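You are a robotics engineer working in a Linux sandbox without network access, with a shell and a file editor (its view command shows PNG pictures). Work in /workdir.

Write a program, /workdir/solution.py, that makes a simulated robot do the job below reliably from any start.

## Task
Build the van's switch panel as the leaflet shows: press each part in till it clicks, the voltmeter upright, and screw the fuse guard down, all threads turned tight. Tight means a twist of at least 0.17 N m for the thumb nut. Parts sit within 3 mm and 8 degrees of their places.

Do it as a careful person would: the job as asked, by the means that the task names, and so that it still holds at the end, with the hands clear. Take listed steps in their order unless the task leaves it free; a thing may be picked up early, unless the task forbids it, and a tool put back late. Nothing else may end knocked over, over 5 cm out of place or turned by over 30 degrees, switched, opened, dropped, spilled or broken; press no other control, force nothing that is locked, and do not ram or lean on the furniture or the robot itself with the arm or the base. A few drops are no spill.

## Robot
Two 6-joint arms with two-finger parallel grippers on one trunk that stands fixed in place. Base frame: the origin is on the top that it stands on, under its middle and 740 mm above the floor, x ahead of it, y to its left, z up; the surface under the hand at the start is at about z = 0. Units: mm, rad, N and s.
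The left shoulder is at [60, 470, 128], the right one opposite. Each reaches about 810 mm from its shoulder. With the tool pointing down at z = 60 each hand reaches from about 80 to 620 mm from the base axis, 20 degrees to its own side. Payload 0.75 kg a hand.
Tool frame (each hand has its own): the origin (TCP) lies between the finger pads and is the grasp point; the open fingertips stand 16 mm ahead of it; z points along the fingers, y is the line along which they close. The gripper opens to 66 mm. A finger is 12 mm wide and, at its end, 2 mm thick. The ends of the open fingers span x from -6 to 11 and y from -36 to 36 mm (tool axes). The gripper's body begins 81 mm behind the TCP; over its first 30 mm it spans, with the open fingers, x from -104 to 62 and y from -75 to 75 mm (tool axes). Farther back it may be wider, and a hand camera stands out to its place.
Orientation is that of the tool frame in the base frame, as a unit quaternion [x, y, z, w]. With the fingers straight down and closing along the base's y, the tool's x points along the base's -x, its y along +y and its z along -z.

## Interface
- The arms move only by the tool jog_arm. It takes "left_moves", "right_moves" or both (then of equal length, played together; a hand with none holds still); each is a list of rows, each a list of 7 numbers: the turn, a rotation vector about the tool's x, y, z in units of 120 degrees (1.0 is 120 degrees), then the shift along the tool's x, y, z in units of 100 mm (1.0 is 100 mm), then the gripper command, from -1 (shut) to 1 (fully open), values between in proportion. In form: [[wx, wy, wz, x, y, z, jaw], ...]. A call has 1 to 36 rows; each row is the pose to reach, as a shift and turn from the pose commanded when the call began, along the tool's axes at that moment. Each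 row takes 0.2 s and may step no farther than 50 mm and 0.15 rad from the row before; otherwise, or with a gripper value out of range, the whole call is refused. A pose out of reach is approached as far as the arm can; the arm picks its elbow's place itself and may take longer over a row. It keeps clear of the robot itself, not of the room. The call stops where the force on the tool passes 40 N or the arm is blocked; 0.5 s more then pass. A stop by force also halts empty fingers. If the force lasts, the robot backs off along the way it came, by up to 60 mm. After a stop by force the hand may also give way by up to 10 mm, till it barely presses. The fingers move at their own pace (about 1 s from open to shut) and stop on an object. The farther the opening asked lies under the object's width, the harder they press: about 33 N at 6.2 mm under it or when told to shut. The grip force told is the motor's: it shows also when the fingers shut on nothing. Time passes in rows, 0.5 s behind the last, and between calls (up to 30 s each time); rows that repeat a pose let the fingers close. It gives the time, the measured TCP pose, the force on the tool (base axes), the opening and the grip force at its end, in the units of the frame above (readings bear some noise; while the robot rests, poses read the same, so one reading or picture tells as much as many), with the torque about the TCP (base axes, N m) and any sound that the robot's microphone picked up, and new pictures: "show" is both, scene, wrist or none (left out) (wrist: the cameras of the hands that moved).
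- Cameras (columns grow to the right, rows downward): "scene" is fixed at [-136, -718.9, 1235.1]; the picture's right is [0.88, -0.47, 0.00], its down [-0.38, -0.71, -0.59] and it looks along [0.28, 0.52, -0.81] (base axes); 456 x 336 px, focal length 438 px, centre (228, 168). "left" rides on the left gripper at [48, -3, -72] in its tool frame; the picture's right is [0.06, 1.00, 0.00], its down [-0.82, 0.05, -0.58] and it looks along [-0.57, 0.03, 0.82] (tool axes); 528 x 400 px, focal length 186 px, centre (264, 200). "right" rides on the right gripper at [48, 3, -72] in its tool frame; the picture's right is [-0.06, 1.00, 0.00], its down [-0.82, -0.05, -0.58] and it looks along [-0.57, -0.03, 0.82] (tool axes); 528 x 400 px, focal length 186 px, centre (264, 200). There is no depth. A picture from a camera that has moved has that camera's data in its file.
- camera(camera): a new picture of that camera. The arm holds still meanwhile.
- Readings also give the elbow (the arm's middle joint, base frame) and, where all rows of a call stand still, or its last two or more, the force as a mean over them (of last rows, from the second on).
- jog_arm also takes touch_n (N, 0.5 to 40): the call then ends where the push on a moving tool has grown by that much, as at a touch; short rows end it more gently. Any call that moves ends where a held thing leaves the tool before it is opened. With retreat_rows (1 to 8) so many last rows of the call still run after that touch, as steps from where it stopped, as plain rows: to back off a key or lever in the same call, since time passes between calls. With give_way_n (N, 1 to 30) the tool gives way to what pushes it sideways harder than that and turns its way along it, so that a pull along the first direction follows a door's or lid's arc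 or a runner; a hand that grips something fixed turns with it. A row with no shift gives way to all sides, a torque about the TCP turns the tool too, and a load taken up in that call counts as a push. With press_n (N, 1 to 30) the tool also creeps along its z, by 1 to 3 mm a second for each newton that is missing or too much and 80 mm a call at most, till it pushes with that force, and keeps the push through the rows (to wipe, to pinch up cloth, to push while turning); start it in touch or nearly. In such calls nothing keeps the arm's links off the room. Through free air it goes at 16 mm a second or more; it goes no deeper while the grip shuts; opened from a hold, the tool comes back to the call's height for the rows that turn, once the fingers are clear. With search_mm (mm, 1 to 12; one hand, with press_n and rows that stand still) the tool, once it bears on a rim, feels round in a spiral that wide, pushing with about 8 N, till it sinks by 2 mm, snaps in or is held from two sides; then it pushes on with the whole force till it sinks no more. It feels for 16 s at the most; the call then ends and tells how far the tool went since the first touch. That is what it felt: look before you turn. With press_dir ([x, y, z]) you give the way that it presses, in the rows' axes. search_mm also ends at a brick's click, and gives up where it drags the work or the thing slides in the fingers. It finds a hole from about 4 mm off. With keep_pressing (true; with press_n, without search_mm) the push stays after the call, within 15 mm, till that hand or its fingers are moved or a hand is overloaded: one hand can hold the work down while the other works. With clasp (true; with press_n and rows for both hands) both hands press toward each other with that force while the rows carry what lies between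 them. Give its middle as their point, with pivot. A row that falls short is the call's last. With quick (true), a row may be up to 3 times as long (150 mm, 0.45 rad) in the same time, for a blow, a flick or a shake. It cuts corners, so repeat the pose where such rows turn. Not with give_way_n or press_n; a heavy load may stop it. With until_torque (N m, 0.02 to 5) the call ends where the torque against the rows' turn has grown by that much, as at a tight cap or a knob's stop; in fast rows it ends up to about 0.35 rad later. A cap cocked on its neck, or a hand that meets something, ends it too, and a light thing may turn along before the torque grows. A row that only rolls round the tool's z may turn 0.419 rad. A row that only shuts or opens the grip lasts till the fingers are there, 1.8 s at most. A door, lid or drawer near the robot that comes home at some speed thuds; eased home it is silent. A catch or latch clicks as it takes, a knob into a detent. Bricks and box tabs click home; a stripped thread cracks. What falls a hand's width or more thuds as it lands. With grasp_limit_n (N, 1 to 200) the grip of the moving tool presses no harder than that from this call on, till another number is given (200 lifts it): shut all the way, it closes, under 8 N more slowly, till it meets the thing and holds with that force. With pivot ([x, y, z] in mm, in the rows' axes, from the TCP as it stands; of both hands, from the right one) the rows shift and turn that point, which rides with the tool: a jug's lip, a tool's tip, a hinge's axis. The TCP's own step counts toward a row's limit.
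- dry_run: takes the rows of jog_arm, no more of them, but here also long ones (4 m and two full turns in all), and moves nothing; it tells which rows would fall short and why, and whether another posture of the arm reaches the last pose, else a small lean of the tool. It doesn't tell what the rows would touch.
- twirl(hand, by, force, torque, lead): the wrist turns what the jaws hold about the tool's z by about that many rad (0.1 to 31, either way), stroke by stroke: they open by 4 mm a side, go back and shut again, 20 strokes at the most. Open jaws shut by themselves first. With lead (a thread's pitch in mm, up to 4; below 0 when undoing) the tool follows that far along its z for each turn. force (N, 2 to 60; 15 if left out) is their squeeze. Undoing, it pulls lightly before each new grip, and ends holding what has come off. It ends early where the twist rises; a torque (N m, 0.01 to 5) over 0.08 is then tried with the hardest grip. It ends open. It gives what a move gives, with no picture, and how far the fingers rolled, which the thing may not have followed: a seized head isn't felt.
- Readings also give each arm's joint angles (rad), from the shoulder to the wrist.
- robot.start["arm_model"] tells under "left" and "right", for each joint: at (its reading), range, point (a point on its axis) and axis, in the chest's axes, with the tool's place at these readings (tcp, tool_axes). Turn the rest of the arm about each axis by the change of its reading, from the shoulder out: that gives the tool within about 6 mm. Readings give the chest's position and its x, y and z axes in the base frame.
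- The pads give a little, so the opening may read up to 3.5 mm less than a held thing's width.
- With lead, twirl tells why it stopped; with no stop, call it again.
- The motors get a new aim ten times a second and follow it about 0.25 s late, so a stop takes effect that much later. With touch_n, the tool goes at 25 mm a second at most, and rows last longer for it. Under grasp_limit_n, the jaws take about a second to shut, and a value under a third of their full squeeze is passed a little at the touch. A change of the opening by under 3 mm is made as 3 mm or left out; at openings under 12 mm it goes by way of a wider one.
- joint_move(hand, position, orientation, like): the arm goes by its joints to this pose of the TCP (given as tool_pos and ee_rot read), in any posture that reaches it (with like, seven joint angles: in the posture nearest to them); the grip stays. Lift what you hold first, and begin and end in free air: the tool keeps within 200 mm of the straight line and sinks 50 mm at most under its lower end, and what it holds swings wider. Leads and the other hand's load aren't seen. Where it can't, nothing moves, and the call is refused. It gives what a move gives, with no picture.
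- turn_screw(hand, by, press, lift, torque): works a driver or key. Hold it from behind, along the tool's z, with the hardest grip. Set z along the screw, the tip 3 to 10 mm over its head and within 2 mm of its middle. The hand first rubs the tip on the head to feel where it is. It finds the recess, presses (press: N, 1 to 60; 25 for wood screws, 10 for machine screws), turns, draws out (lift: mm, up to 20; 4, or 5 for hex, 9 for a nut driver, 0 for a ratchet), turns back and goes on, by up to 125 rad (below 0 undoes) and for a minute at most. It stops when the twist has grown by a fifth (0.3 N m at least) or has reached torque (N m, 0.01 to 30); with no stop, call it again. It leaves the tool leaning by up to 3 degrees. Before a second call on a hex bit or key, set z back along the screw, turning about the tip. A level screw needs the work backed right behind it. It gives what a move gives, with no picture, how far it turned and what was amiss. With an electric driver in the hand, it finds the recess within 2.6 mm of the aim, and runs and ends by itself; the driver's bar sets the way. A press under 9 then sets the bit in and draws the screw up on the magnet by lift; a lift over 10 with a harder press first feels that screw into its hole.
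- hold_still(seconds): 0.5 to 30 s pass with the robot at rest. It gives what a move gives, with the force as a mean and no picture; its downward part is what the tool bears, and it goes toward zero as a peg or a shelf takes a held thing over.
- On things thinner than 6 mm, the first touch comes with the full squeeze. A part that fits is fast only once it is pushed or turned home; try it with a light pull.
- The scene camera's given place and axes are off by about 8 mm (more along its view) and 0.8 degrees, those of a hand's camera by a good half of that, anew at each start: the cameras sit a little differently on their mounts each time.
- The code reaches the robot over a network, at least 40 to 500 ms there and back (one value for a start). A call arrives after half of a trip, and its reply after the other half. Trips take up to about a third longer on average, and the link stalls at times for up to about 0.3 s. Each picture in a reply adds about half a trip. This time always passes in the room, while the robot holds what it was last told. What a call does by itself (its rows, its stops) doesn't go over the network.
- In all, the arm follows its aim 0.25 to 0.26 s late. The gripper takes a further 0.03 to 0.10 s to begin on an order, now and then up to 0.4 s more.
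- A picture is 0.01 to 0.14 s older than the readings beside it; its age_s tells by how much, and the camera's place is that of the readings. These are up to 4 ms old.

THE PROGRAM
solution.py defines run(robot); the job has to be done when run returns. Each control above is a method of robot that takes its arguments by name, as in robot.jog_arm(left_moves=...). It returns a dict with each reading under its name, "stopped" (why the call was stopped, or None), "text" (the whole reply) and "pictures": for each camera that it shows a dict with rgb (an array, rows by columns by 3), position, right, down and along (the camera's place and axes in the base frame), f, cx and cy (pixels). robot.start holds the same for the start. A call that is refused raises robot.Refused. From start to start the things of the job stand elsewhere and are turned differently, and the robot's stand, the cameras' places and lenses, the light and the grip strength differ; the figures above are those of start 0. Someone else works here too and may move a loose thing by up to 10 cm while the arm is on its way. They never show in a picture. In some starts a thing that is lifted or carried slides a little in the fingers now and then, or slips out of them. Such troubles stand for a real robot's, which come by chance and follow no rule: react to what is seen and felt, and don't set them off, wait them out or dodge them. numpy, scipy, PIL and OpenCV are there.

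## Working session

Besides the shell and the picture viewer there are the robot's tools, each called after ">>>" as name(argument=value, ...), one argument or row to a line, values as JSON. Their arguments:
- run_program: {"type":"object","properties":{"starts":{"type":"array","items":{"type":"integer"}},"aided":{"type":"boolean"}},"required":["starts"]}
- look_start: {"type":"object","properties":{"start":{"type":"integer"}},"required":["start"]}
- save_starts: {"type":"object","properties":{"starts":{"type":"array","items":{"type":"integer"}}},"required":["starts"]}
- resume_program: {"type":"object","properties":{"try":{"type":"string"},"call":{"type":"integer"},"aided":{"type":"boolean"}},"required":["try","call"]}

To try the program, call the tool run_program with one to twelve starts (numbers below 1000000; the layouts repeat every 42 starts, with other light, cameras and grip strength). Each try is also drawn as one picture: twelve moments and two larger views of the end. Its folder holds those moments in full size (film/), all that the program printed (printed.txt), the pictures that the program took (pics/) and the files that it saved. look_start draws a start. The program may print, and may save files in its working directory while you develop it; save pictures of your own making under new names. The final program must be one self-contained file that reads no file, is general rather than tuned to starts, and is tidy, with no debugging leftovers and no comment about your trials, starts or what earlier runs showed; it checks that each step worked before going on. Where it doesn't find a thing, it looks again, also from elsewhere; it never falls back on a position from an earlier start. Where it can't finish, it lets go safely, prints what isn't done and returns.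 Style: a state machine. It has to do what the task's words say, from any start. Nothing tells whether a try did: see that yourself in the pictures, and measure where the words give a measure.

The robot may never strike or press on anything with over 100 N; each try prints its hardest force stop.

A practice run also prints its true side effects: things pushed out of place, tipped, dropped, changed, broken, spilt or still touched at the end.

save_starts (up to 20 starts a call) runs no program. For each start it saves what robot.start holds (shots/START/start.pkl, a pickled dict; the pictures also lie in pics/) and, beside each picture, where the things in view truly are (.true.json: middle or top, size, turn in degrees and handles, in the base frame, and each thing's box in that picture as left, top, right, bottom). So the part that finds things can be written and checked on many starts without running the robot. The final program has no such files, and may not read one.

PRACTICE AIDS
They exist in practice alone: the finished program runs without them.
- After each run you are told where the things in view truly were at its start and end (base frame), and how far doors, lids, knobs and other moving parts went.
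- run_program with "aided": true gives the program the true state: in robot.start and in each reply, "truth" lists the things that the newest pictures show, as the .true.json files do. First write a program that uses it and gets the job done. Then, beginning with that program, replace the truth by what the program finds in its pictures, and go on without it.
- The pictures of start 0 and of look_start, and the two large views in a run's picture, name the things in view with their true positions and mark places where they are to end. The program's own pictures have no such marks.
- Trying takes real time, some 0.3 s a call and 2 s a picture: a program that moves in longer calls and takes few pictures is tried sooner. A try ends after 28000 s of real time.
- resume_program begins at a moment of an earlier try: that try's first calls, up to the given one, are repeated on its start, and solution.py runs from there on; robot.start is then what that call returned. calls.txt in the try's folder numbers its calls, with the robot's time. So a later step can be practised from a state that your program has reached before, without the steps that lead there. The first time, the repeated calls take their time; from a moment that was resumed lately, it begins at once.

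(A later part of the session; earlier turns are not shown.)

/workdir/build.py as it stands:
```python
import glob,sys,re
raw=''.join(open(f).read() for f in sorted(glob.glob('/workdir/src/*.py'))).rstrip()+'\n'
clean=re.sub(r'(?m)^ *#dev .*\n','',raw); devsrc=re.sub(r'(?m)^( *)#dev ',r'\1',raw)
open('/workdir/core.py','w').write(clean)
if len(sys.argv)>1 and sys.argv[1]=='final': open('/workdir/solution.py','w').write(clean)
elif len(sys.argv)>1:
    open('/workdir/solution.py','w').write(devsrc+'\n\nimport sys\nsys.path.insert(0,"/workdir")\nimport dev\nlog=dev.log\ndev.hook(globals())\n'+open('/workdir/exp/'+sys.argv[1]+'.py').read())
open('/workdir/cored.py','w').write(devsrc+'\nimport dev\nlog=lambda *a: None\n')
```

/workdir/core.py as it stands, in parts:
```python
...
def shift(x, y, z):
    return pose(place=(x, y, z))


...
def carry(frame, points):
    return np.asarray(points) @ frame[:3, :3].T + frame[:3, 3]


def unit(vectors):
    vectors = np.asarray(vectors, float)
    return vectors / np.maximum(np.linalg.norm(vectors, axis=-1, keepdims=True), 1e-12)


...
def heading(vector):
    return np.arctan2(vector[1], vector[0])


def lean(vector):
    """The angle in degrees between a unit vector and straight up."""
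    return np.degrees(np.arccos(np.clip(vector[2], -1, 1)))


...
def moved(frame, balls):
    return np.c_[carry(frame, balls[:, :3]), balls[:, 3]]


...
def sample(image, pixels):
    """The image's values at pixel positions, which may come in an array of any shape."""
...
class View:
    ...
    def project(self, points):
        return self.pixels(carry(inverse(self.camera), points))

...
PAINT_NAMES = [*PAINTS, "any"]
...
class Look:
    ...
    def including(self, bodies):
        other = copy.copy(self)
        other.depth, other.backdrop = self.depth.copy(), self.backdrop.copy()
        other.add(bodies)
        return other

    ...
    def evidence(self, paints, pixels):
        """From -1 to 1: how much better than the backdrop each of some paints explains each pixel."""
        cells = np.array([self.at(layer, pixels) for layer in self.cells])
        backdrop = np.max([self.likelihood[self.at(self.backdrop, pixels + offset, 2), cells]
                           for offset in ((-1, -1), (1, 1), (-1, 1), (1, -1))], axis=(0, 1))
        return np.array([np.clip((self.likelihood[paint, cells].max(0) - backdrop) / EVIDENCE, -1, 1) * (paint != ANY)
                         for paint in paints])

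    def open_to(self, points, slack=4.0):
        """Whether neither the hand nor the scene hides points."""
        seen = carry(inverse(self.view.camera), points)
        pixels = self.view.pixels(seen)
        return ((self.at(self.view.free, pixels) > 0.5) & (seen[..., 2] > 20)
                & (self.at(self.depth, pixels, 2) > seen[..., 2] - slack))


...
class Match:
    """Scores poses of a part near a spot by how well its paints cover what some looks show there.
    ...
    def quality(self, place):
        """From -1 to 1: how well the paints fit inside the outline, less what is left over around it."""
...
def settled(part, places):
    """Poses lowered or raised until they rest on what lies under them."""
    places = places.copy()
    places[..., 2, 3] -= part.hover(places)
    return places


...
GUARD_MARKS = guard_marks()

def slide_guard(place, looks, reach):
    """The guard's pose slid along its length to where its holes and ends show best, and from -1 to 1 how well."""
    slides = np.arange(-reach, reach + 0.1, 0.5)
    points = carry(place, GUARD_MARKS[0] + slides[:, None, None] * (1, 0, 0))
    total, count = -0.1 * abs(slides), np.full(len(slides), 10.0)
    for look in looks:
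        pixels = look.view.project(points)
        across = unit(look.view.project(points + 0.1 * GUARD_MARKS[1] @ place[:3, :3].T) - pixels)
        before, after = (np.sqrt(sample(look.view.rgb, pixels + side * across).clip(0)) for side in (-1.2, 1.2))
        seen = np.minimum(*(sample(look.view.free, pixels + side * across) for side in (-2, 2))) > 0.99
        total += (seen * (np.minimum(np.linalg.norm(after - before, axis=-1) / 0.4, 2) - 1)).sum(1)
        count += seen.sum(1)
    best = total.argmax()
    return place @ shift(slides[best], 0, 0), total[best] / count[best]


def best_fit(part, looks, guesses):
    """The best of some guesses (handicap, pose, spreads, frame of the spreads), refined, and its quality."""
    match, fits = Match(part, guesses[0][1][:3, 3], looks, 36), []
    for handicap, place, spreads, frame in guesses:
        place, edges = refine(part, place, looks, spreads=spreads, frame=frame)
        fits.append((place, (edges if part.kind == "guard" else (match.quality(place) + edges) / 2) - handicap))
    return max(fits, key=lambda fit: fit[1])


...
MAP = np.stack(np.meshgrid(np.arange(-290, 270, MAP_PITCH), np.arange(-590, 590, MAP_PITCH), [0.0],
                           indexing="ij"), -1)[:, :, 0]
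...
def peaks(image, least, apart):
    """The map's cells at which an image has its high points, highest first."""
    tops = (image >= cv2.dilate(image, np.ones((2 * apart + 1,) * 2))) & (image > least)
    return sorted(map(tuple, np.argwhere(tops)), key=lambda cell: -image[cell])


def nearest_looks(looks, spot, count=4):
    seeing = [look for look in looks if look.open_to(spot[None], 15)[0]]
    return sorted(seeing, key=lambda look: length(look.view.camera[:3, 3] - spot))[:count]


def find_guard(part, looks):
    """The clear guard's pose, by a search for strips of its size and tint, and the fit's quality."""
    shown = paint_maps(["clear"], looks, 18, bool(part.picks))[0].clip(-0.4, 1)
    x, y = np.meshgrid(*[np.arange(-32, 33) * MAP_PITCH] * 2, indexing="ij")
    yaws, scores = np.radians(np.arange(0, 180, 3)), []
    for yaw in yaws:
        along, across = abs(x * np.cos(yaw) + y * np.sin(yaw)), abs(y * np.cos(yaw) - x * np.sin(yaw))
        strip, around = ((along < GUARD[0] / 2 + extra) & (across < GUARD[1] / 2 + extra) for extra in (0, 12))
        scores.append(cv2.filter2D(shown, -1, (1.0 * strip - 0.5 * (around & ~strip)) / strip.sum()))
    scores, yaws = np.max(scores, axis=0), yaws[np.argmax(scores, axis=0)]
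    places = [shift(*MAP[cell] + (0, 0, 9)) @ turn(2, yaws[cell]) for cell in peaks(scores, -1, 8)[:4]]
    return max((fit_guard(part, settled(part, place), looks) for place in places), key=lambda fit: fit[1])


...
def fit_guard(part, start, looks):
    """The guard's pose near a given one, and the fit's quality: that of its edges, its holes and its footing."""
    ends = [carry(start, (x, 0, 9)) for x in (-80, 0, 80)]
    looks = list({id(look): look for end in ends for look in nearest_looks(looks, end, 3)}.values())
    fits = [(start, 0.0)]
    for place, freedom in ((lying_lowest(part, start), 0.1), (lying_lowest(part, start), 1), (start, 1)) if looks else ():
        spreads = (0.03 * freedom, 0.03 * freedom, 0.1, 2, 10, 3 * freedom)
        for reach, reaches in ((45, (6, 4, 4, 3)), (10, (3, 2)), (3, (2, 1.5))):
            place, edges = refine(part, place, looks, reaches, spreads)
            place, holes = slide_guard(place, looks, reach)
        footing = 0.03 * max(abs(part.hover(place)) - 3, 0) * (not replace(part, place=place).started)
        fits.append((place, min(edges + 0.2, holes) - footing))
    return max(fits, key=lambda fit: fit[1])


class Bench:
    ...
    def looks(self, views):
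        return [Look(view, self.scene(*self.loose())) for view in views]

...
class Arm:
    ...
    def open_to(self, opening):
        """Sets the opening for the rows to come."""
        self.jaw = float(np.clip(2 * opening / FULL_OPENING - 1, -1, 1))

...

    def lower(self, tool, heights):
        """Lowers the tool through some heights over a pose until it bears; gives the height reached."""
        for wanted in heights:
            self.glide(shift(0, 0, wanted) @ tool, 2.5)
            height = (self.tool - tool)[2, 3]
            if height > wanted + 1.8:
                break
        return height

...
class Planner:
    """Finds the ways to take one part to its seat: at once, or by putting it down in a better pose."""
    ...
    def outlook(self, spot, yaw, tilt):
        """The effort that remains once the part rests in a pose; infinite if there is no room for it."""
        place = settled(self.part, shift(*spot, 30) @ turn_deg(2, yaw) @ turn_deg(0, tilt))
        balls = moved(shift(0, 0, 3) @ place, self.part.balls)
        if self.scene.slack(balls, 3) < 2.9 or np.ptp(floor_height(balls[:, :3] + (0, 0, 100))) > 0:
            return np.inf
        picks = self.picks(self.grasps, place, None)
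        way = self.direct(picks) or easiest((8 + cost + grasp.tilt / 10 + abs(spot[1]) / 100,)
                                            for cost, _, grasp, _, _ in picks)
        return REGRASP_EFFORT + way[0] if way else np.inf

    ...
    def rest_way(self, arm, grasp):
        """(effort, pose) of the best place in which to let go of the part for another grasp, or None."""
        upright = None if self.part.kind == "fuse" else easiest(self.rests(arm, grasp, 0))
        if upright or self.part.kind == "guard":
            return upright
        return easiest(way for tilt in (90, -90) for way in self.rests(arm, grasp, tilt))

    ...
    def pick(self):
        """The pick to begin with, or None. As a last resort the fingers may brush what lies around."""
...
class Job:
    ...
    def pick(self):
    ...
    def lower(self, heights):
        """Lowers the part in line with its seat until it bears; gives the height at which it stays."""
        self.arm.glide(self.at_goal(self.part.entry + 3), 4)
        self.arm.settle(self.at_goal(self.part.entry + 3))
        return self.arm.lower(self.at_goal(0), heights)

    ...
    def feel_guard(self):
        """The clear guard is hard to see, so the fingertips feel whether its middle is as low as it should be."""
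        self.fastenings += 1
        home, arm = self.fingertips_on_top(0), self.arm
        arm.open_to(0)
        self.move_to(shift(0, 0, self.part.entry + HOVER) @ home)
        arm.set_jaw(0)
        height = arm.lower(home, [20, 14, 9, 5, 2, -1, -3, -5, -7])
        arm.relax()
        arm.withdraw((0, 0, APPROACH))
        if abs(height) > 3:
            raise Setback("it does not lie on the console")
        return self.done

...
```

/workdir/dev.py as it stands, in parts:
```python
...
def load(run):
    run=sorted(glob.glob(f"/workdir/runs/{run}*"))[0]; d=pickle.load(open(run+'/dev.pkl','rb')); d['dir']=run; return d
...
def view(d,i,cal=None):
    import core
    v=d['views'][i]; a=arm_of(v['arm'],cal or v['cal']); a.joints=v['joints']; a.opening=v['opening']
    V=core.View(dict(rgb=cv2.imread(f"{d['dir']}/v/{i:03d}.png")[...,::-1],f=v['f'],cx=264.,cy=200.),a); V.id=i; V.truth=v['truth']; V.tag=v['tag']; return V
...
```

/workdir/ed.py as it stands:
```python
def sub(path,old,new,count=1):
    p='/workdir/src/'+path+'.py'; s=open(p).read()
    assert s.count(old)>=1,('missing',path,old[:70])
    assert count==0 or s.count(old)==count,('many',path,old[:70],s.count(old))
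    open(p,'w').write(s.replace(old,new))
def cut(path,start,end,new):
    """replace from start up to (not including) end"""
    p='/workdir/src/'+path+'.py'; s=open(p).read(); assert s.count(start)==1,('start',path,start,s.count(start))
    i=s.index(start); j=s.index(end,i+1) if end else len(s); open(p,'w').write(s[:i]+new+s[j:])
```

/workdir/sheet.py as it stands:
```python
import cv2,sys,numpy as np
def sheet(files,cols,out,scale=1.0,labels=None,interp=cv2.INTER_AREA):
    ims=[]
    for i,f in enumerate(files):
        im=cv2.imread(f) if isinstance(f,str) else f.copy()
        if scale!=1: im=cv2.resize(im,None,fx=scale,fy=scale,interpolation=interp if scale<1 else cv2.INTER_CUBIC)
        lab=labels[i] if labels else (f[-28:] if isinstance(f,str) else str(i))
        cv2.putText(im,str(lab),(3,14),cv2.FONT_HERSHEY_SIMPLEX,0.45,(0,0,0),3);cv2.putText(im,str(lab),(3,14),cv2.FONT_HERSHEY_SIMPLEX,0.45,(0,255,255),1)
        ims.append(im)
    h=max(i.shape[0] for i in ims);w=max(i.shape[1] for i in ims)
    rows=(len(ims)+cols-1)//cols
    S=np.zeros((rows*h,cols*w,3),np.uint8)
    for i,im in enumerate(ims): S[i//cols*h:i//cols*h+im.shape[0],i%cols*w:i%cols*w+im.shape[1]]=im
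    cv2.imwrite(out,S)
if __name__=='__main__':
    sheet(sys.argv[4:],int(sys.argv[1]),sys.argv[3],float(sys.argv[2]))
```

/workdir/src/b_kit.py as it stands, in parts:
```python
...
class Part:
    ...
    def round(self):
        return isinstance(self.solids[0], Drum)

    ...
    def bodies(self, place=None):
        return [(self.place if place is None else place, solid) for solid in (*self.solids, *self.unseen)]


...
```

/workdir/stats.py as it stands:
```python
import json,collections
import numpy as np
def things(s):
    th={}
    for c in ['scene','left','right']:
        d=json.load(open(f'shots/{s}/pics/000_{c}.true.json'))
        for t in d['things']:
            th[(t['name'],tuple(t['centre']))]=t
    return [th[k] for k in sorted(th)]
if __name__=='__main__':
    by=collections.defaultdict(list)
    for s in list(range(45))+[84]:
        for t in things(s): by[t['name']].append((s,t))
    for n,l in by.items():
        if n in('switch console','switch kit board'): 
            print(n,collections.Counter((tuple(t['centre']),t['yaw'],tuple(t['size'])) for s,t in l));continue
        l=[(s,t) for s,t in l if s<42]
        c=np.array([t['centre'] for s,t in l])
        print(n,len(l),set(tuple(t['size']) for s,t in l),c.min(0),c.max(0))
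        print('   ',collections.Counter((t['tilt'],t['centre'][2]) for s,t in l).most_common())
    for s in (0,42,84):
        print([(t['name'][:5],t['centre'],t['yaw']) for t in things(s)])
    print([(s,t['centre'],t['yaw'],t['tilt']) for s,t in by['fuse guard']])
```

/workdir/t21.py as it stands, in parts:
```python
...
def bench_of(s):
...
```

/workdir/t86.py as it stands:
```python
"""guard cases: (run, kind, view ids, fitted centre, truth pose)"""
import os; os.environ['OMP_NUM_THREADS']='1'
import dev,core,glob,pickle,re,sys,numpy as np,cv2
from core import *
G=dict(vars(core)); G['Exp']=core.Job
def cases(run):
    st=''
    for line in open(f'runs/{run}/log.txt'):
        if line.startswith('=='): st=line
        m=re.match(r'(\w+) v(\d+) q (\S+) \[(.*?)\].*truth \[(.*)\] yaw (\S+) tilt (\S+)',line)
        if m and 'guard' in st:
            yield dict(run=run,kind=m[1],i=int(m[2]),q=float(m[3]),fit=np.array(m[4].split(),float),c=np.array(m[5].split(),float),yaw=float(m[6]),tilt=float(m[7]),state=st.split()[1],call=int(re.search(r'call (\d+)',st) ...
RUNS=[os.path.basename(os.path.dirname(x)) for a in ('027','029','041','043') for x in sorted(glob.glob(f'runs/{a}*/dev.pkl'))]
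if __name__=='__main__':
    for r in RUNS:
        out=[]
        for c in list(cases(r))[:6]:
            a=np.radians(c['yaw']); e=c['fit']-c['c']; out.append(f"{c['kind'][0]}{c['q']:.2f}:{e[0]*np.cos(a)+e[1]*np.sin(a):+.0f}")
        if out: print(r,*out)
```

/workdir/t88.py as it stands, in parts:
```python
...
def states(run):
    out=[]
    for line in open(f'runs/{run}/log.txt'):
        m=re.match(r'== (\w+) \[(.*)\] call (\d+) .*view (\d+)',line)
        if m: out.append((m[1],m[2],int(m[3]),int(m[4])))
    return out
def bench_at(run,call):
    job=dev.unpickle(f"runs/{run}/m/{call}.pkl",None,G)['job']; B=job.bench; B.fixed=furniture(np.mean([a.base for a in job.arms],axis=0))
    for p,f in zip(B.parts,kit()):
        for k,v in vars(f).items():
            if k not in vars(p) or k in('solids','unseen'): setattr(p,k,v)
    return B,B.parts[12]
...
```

```bash
cd /workdir && python3 - <<'EOF'
from ed import *
sub('e_find','''    match, fits = Match(part, guesses[0][1][:3, 3], looks, 36), []
''','''    match, fits = Match(part, guesses[0][1][:3, 3], looks, 36), []
    if part.kind == "guard":
        guesses = guesses + [(0.02, slide_guard(guesses[0][1], looks, 20)[0], *guesses[0][2:])]
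''')
sub('e_survey','min(edges + 0.2, holes) - footing','min(1.5 * edges, holes - 0.1) - footing')
sub('e_survey','for cell in peaks(scores, -1, 8)[:4]]','for cell in peaks(scores, 0.1, 15)[:8]]')
sub('e_survey','''    return max((fit_guard(part, settled(part, place), looks) for place in places), key=lambda fit: fit[1])''',
'''    return max((fit_guard(part, settled(part, place), looks) for place in places), key=lambda fit: fit[1], default=(None, 0))''')
sub('e_survey','''bool(part.picks))[0].clip(-0.4, 1)
''','''bool(part.picks))[0].clip(-0.8, 0.4)
    shown[abs(MAP[..., 1]) > 540] = -0.8
''')
sub('e_survey','''(1.0 * strip - 0.5 * (around & ~strip)) / strip.sum()))''','''strip / strip.sum() - (around & ~strip) / (around & ~strip).sum()))''')
sub('e_survey','''    """The clear guard's pose, by a search for strips of its size and tint, and the fit's quality."""''','''    """The clear guard's pose, by a search for strips of its size that stand out by its tint, and the fit's quality."""''')
sub('f_arm','''    def lower(self, tool, heights):
        """Lowers the tool through some heights over a pose until it bears; gives the height reached."""''','''    def lower(self, tool, heights, lag=1.8):
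        """Lowers the tool through some heights over a pose until it lags, as it bears; gives the height reached."""''')
sub('f_arm','if height > wanted + 1.8:','if height > wanted + lag:')
sub('j_job','height = arm.lower(home, [20, 14, 9, 5, 2, -1, -3, -5, -7])','height = arm.lower(home, range(22, -9, -3), lag=4.5)')
EOF
python3 build.py full; time python3 t88.py 027 029 041 043 | sed 's/ f0.00//g; s/([^)]*)//g' | cut -c1-420
```

```text
027_start10 S19 z18/0 T0.76 f0.03 f0.07
027_start19 S20 z18/0 T0.78 f0.14 f0.05 f0.12 f0.21
027_start26 S20 z18/0 T0.83 f0.01 f0.10 f0.20 | L292 z18/0 e5>2 q0.74
027_start3 S20 z18/0 T0.59 f0.09 f0.02 f0.10 f0.07 f0.08 f0.10 | L227 z18/0 e12>3 q0.72
027_start33 S20 z18/0 T0.78 f0.18 f0.07 f0.14 f0.06
027_start38 S20 z18/0 T0.73 f0.14 f0.37 f0.09
027_start4 S20 z18/0 T0.77 f0.17 f0.27 f0.29 f0.07
027_start7 S20 z18/0 T0.67 f0.09 f0.07 f0.10 f0.29 f0.12
027_start8 S20 z18/0 T0.83 f0.11 f0.05
029_start46 S20 z18/0 T0.77 f0.11 f0.29 f0.18 | L180 z18/0 e2>1 q0.82 | L187 z62/0 e2>1 q0.69 | L190 z62/0 e187>187 q0.00 | S193 z62/0 T0.66 f0.14 f0.03 f0.18 | S213 z62/0 f0.18 f0.19 f0.34 f0.37 f0.37 | L222 z62/0 e177>177 q0.00 | L225 z62/0 e6>1 q0.64 | L228 z62/0 e200>200 q0.00 | S231 z62/0 T0.74 f0.13 f0.23 f0.17 f0.40 f0.55 f0.53
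029_start47 S20 z18/0 T0.86 f0.12 f0.02 f0.14 | L176 z18/0 e1>1 q0.82
029_start48 S20 z18/0 T0.82 f0.06 f0.20 | L197 z18/0 e1>0 q0.71
029_start58 S20 z18/0 T0.75 f0.13 f0.17 f0.17 | L165 z18/0 e1>1 q0.71
029_start62 S20 z18/0 T0.55 f0.13 f0.23 f0.10 f0.13 | L194 z18/0 e1>2 q0.66
029_start63 S20 z18/0 T0.73 f0.04 f0.22 f0.10 f0.20 f0.08 | L173 z18/0 e1>1 q0.72
029_start69 S20 z18/0 T0.71 f0.15 f0.04 f0.05 f0.11 f0.13 | L165 z18/0 e2>2 q0.69
029_start7 S20 z18/0 T0.69 f0.07 f0.09 f0.25 f0.07 | L167 z18/0 e15>1 q0.62
029_start70 S19 z17/5 T0.64 f0.02 f0.21 | L279 z17/5 e3>2 q0.78
029_start71 S19 z18/0 T0.81 f0.20 f0.06
029_start77 S20 z18/0 T0.77 f0.13 f0.06 f0.13 | L174 z18/0 e1>1 q0.75
041_start102 S20 z18/0 T0.64 f0.12 f0.13 f0.21 f0.14 f0.02 | L181 z18/0 e2>2 q0.63
041_start106 S20 z18/5 T0.52 f0.13 f0.06 | L163 z18/5 e5>4 q0.65
041_start107 S20 z18/0 T0.82 f0.16 f0.03 f0.32 f0.23 | L167 z18/0 e1>1 q0.82
041_start85 S20 z18/0 T0.73 f0.20 f0.14 f0.10
041_start93 S20 z18/0 T0.73 f0.13 f0.04 f0.11 f0.14 | L150 z18/0 e1>2 q0.70
041_start95 S20 z18/0 T0.85 f0.16 f0.17 f0.33 f0.18 | L187 z18/0 e1>1 q0.81
041_start96 S20 z17/5 T0.64 f0.21 f0.10 f0.04 f0.08 f0.01
041_start97 S20 z18/0 T0.87 f0.12 f0.12 f0.20 f0.11 | L151 z18/0 e1>1 q0.82
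041_start98 S20 z18/0 T0.86 f0.22 f0.30 | L180 z18/0 e0>1 q0.81
041_start99 S20 z18/0 T0.85 f0.11 f0.01 f0.08 f0.01 | L151 z18/0 e2>2 q0.81
043_start108 S20 z18/0 T0.78 f0.15 f0.04 | L40 z18/0 e1>1 q0.62 | L70 z18/0 e2>1 q0.83 | L121 z18/0 e1>1 q0.82 | L148 z18/0 e0>1 q0.83 | L158 z62/0 e1>1 q0.57
043_start109 S19 z18/0 T0.86 f0.10 f0.05 f0.10 | L39 z18/0 e1>1 q0.75 | L89 z9/0 e11>1 q0.55 | L125 z9/0 e4>1 q0.58 | L146 z9/0 e2>2 q0.51
043_start115 S20 z17/5 T0.54 f0.11 f0.10 f0.01 | L40 z17/5 e3>1 q0.72 | L73 z13/90 e11>11 q0.00 | S76 z13/90 T0.00 f0.01 f0.02 f0.16 f0.07 | S96 z13/90 f0.22 f0.20 f0.44 f0.20 f0.68 | L105 z13/90 e375>375 q0.00 | S108 z13/90 f0.26 f0.18 f0.49 f0.58 f0.52 f0.51 f0.50 | L117 z13/90 e391>391 q0.00 | S120 z13/90 T0.00 f0.08 f0.12 f0.19 f0.21 | L140 z13/90 e622>622 q0.00
043_start118 S20 z18/0 T0.86 f0.20 | L40 z18/0 e1>1 q0.82 | L44 z18/0 e31>31 q0.00 | L47 z18/0 e1>1 q0.73 | L101 z18/0 e4>1 q0.82 | L125 z18/0 e0>0 q0.83 | L162 z62/0 e2>1 q0.74
043_start120 S20 z17/8 T0.64 f0.07 f0.13 f0.18 f0.08 | L40 z17/8 e2>1 q0.62 | L55 z9/0 e0>1 q0.37 | L58 z9/0 e383>383 q0.00 | S61 z9/0 T0.49 f0.09 f0.18 f0.10 | S81 z9/0 T0.46 f0.14 f0.22 | L101 z9/0 e662>662 q0.00 | L105 z9/0 e667>667 q0.00 | L109 z9/0 e667>667 q0.00 | L113 z9/0 e667>667 q0.00
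043_start123 S28 z18/0 T0.72 f0.07 f0.11 | L47 z18/0 e2>2 q0.77
043_start46 S20 z18/0 T0.85 f0.19 f0.26 f0.17 | L40 z18/0 e1>1 q0.82 | L61 z9/0 e2>1 q0.60 | L109 z9/0 e1>1 q0.46 | S112 z9/0 T0.56 f0.15 f0.57 f0.55 f0.59 | L122 z9/0 e2>1 q0.48 | L151 z9/0 e5>1 q0.68 | L175 z9/0 e2>1 q0.52 | L190 z9/0 e3>1 q0.49
043_start93 S20 z18/0 T0.75 f0.17 f0.15 f0.11 f0.03 | L40 z18/0 e1>1 q0.73 | L110 z9/0 e4>1 q0.45 | L113 z9/0 e186>186 q0.00 | S116 z9/0 T0.66 f0.12 f0.03 f0.19 f0.24 f0.06 | S136 z9/0 T0.60 f0.39 f0.50 | L146 z9/0 e657>657 q0.00 | L150 z9/0 e669>669 q0.00 | L154 z9/0 e660>660 q0.00 | L157 z9/0 e669>669 q0.00
real	2m1.782s
user	3m51.728s
sys	0m2.324s
```

```bash
cd /workdir && cat > t93.py <<'EOF'
from t88 import *
from sheet import sheet
ims=[];lab=[]
for run,v in [a.split(':') for a in sys.argv[1:]]:
    d=dev.load(run); S=states(run)
    (st,part,call,v0),(_,_,call1,v1)=[x for x in zip(S,S[1:]) if x[0][3]==int(v) and x[1][3]>int(v)][0]
    B,g=bench_at(run,call1); g.place=None; views=[dev.view(d,i) for i in range(v0,v1)]; looks=[l.including(B.bodies()) for l in B.looks(views)]
    al=[]; f0=core.fit_guard
    def f(*a): r=f0(*a); al.append((r,dev.STATE.get('guard'),a[1])); return r
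    core.fit_guard=f; find_guard(g,looks); core.fit_guard=f0
    for (p,q),b,s in al:
        if q>.33:
            top=carry(p,[(x,y,9) for x in range(-80,81,8) for y in(-6,6)]); tint=np.concatenate([l.evidence([PAINT_NAMES.index('clear')],l.view.project(top[l.open_to(top)]))[0] for l in nearest_looks(looks,p[:3,3],5)]+[[0]]).mean()
            print(run,v,round(q,2),p[:3,3].round(),round(np.degrees(heading(p[:3,0]))),round(lean(p[:3,2])),np.array(b),'tint',round(tint,2))
EOF
python3 t93.py 043_start115:96 043_start115:108 043_start46:112 029_start46:231 029_start46:213 043_start93:136 043_start120:61 027_start38:20
```

```text
043_start115 96 0.44 [-296.  519.    9.] 9 0 [0.44 0.29 0.79 0.   2.  ] tint 0.0
043_start115 96 0.68 [-130.  535.    9.] 2 0 [0.68 0.59 0.78 0.   2.  ] tint 0.13
043_start115 108 0.49 [-111.  528.    9.] 1 0 [0.49 0.64 0.59 0.   2.  ] tint 0.06
043_start115 108 0.58 [-30. 528.   9.] 1 0 [0.58 0.58 0.68 0.   2.  ] tint 0.12
043_start115 108 0.52 [-31. 527.   9.] 1 0 [0.52 0.57 0.62 0.   2.  ] tint 0.14
043_start115 108 0.51 [-31. 527.   9.] 1 0 [0.51 0.57 0.61 0.   2.  ] tint 0.15
043_start115 108 0.5 [-31. 528.   9.] 1 0 [0.5  0.57 0.6  0.   2.  ] tint 0.15
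043_start46 112 0.56 [-194.  -38.    8.] 91 1 [0.56 0.37 0.9  0.   4.  ] tint 0.27
043_start46 112 0.57 [-135.  539.    9.] 3 0 [0.57 0.38 0.73 0.   2.  ] tint 0.08
043_start46 112 0.55 [-135.  539.    9.] 3 0 [0.55 0.37 0.74 0.   2.  ] tint 0.08
043_start46 112 0.59 [-135.  539.    9.] 3 0 [0.59 0.39 0.74 0.   2.  ] tint 0.11
029_start46 231 0.74 [-45.  49.  61.] 90 0 [0.74 0.51 0.84 0.   4.  ] tint 0.17
029_start46 231 0.4 [-271. -529.    9.] 2 0 [0.4  0.26 0.5  0.   2.  ] tint 0.0
029_start46 231 0.55 [-279. -554.    5.] 4 6 [0.55 0.57 0.82 0.18 4.  ] tint 0.0
029_start46 231 0.53 [-279. -551.    5.] 2 6 [0.53 0.48 0.81 0.18 4.  ] tint 0.0
029_start46 213 0.34 [-150.  571.   -3.] 3 8 [0.34 0.7  0.79 0.35 4.  ] tint 0.21
029_start46 213 0.37 [-295.  522.    9.] 4 0 [0.37 0.26 0.47 0.   2.  ] tint 0.0
029_start46 213 0.37 [-295.  521.    9.] 4 0 [0.37 0.24 0.47 0.   2.  ] tint 0.0
043_start93 136 0.6 [-195. -116.    8.] 90 0 [0.6  0.4  0.84 0.   2.  ] tint 0.11
043_start93 136 0.39 [-293.  535.    9.] 1 0 [0.39 0.26 0.5  0.   2.  ] tint 0.0
043_start93 136 0.5 [199. 539.  15.] 1 19 [0.5  0.94 0.6  0.   4.  ] tint 0.0
043_start120 61 0.49 [-195. -121.    9.] 90 1 [0.49 0.33 0.82 0.   4.  ] tint -0.19
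027_start38 20 0.73 [  62. -310.   18.] 92 0 [0.73 0.49 0.9  0.   2.  ] tint 0.87
027_start38 20 0.37 [161. 130.   8.] 90 1 [0.37 0.38 0.47 0.   4.  ] tint 0.0
```

```bash
cd /workdir && python3 - <<'EOF'
from ed import *
cut('e_find','def slide_guard(place, looks, reach):','def best_fit(','''def slide_guard(place, looks, reach):
    """The guard's pose slid along its length to where its holes and ends show best, and how well they stand out."""
    slides = np.arange(-45, 45.1, 0.5)
    points = carry(place, GUARD_MARKS[0] + slides[:, None, None] * (1, 0, 0))
    total, count = -0.1 * abs(slides), np.full(len(slides), 10.0)
    for look in looks:
        pixels = look.view.project(points)
        across = unit(look.view.project(points + 0.1 * GUARD_MARKS[1] @ place[:3, :3].T) - pixels)
        before, after = (np.sqrt(sample(look.view.rgb, pixels + side * across).clip(0)) for side in (-1.2, 1.2))
        seen = np.minimum(*(sample(look.view.free, pixels + side * across) for side in (-2, 2))) > 0.99
        total += (seen * (np.minimum(np.linalg.norm(after - before, axis=-1) / 0.4, 2) - 1)).sum(1)
        count += seen.sum(1)
    best = np.where(abs(slides) <= reach, total, -np.inf).argmax()
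    return place @ shift(slides[best], 0, 0), (total[best] - max(np.percentile(total, 75), 0)) / count[best]


''')
sub('e_survey','    shown[abs(MAP[..., 1]) > 540] = -0.8\n','    shown[abs(MAP[..., 1]) > 510] = 0\n')
EOF
python3 build.py full; time python3 t88.py 029 041 043 | sed 's/ f0.[01].//g; s/([^)]*)//g; s/ | L[0-9]* z[0-9/]* e[0-9]*>[0-9]* q0.00//g; s/ z18.0//g; s/_start/_/' | cut -c1-300
```

```text
029_46 S20 T0.77 | L180 e2>1 q0.82 | L187 z62/0 e2>1 q0.69 | S193 z62/0 T0.46 | S213 z62/0 | L225 z62/0 e6>1 q0.49 | S231 z62/0 T0.42
029_47 S20 T0.86 | L176 e1>1 q0.82
029_48 S20 T0.82 | L197 e1>0 q0.71
029_58 S20 T0.75 | L165 e1>1 q0.71
029_62 S20 T0.55 | L194 e1>2 q0.66
029_63 S20 T0.73 | L173 e1>1 q0.72
029_69 S20 T0.71 | L165 e2>2 q0.69
029_7 S20 T0.69 | L167 e15>1 q0.62
029_70 S19 z17/5 T0.64 | L279 z17/5 e3>2 q0.78
029_71 S19 T0.81
029_77 S20 T0.77 | L174 e1>1 q0.75
041_102 S20 T0.64 | L181 e2>2 q0.63
041_106 S20 z18/5 T0.52 | L163 z18/5 e5>4 q0.65
041_107 S20 T0.82 f0.23 | L167 e1>1 q0.82
041_85 S20 T0.73
041_93 S20 T0.73 | L150 e1>2 q0.70
041_95 S20 T0.85 | L187 e1>1 q0.81
041_96 S20 z17/5 T0.64
041_97 S20 T0.87 | L151 e1>1 q0.82
041_98 S20 T0.86 | L180 e0>1 q0.81
041_99 S20 T0.85 | L151 e2>2 q0.81
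043_108 S20 T0.78 | L40 e1>1 q0.62 | L70 e2>1 q0.83 | L121 e1>1 q0.82 | L148 e0>1 q0.83 | L158 z62/0 e1>1 q0.50
043_109 S19 T0.86 | L39 e1>1 q0.75 | L89 z9/0 e11>1 q0.55 | L125 z9/0 e4>1 q0.58 | L146 z9/0 e2>2 q0.51
043_115 S20 z17/5 T0.54 | L40 z17/5 e3>1 q0.72 | S76 z13/90 T0.00 | S96 z13/90 f0.21 | S108 z13/90 | S120 z13/90 T0.00
043_118 S20 T0.86 | L40 e1>1 q0.82 | L47 e1>1 q0.73 | L101 e4>1 q0.82 | L125 e0>0 q0.83 | L162 z62/0 e2>1 q0.74
043_120 S20 z17/8 T0.64 | L40 z17/8 e2>1 q0.62 | L55 z9/0 e0>1 q0.37 | S61 z9/0 T0.49 | S81 z9/0 T0.46
043_123 S28 T0.72 | L47 e2>2 q0.77
043_46 S20 T0.85 | L40 e1>1 q0.82 | L61 z9/0 e2>1 q0.60 | L109 z9/0 e1>1 q0.46 | S112 z9/0 T0.56 | L122 z9/0 e2>1 q0.48 | L151 z9/0 e5>1 q0.68 | L175 z9/0 e2>1 q0.52 | L190 z9/0 e3>1 q0.49
043_93 S20 T0.75 | L40 e1>1 q0.73 | L110 z9/0 e4>1 q0.45 | S116 z9/0 T0.66 | S136 z9/0 T0.60
real	1m53.308s
user	3m35.880s
sys	0m2.384s
```

```bash
cd /workdir && python3 - <<'EOF'
from ed import *
sub('h_plan','''        balls = moved(shift(0, 0, 3) @ place, self.part.balls)
''','''        room = 8 if self.part.kind == "guard" else 0
        balls = moved(shift(0, 0, 3 + room) @ place, self.part.balls + (0, 0, 0, room))
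''')
EOF
python3 build.py full && cat exp/full.py && python3 -m pyflakes core.py; cat t85.py | head -30; df -h /workdir | tail -1
```

```text
def run(robot):
    robot=dev.Rec(robot); job=Job(robot)
    try: job.run(job.calibrate)
    finally: dev.save()
import os; os.environ['OMP_NUM_THREADS']='1'
from t21 import *
import t21
def one(a):
    s,name,spot,tilt=a
    t21.rng=rng=np.random.default_rng(s)
    b,arms,cy=bench_of(s)
    for p in b.parts:
        if p.name==name: break
        p.place=p.seat; p.done=True
    p.place=settled(p,shift(*spot,30)@turn_deg(2,rng.uniform(0,360))@turn_deg(0,tilt)); p.tumbled=True
    t=time.time(); txt=f'{s} {p.name}({lean(p.place[:3,2]):.0f})'
    for step in range(6):
        if p.name=='voltmeter': p.dial=rng.uniform(0,360) if lean(p.place[:3,2])<20 and p.dial is None else p.dial
        pl=Planner(arms,b,p); r=pl.pick()
        if r is None: txt+=f' NOPICK'; break
        c,arm,g,al,p.dial=r
        if p.name=='voltmeter' and p.dial is None and step: p.dial=rng.uniform(0,360)
        w=pl.seat_way(arm,g,p.dial) if p.name!='voltmeter' or p.dial is not None else None; w2=(pl.rest_way(arm,g) or pl.makeshift_rest(arm,g)) if not w or w[0]>5 else None
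        txt+=f" {arm.name[0]}{g.tilt:.0f}/{lean(-(al@g.tool)[:3,2]):.0f}{'' if g.square else 'M'}"
        if w and (not w2 or w[0]<w2[0]): txt+=f'>{c:.1f}'; break
        p.place=settled(p,p.toppled(w2[1])); txt+=f'@{p.place[0,3]:.0f},{p.place[1,3]:.0f}({lean(p.place[:3,2]):.0f})'
    return txt+f' {time.time()-t:.0f}s'
if __name__=='__main__':
    from multiprocessing import Pool
    with Pool(2) as P:
        for s in P.imap(one,[(s,n,sp,180) for s,sp in ((1,(-112,-180)),(2,(-112,120))) for n in ('knob','left nut','right nut','charger','voltmeter','blue rocker')]): print(s,flush=True)
/dev/vda        252G   12G   70G  15% /
python3.13: No module named pyflakes
```

```bash
cd /workdir && cat > t94.py <<'EOF'
import os; os.environ['OMP_NUM_THREADS']='1'
from t21 import *
import t21
for s in (0,3,8,10,24,36):
    t21.rng=np.random.default_rng(s); b,arms,cy=bench_of(s)
    for p in b.parts:
        if p.kind=='guard': break
        p.place=p.seat; p.done=True
    t=time.time(); pl=Planner(arms,b,p); c,arm,g,al,_=pl.pick(); w=pl.rest_way(arm,g)
    print(s,cy,p.place[:3,3].round(),arm.name,round(c,1),w and (round(w[0],1),w[1][:3,3].round(),round(np.degrees(heading(w[1][:3,0])))),round(time.time()-t))
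EOF
python3 t94.py
```

```text
0 -20.0 [  66. -282.   18.] right 0.0 (np.float64(3.0), array([-112., -240.,   18.]), 90) 0
3 -20.0 [  66. -389.   18.] right 0.0 (np.float64(3.0), array([-195., -120.,    9.]), 90) 1
8 -20.0 [ -45. -301.   18.] right 0.0 (np.float64(3.0), array([-112., -240.,   18.]), 90) 1
10 -70.0 [  28. -427.   18.] right 0.0 (np.float64(3.0), array([-112., -240.,   18.]), 90) 1
24 -20.0 [  82. -362.   18.] right 0.0 (np.float64(3.0), array([-112., -240.,   18.]), 90) 0
36 -20.0 [ 140. -329.   18.] right 0.0 (np.float64(3.0), array([-112., -240.,   18.]), 90) 1
```

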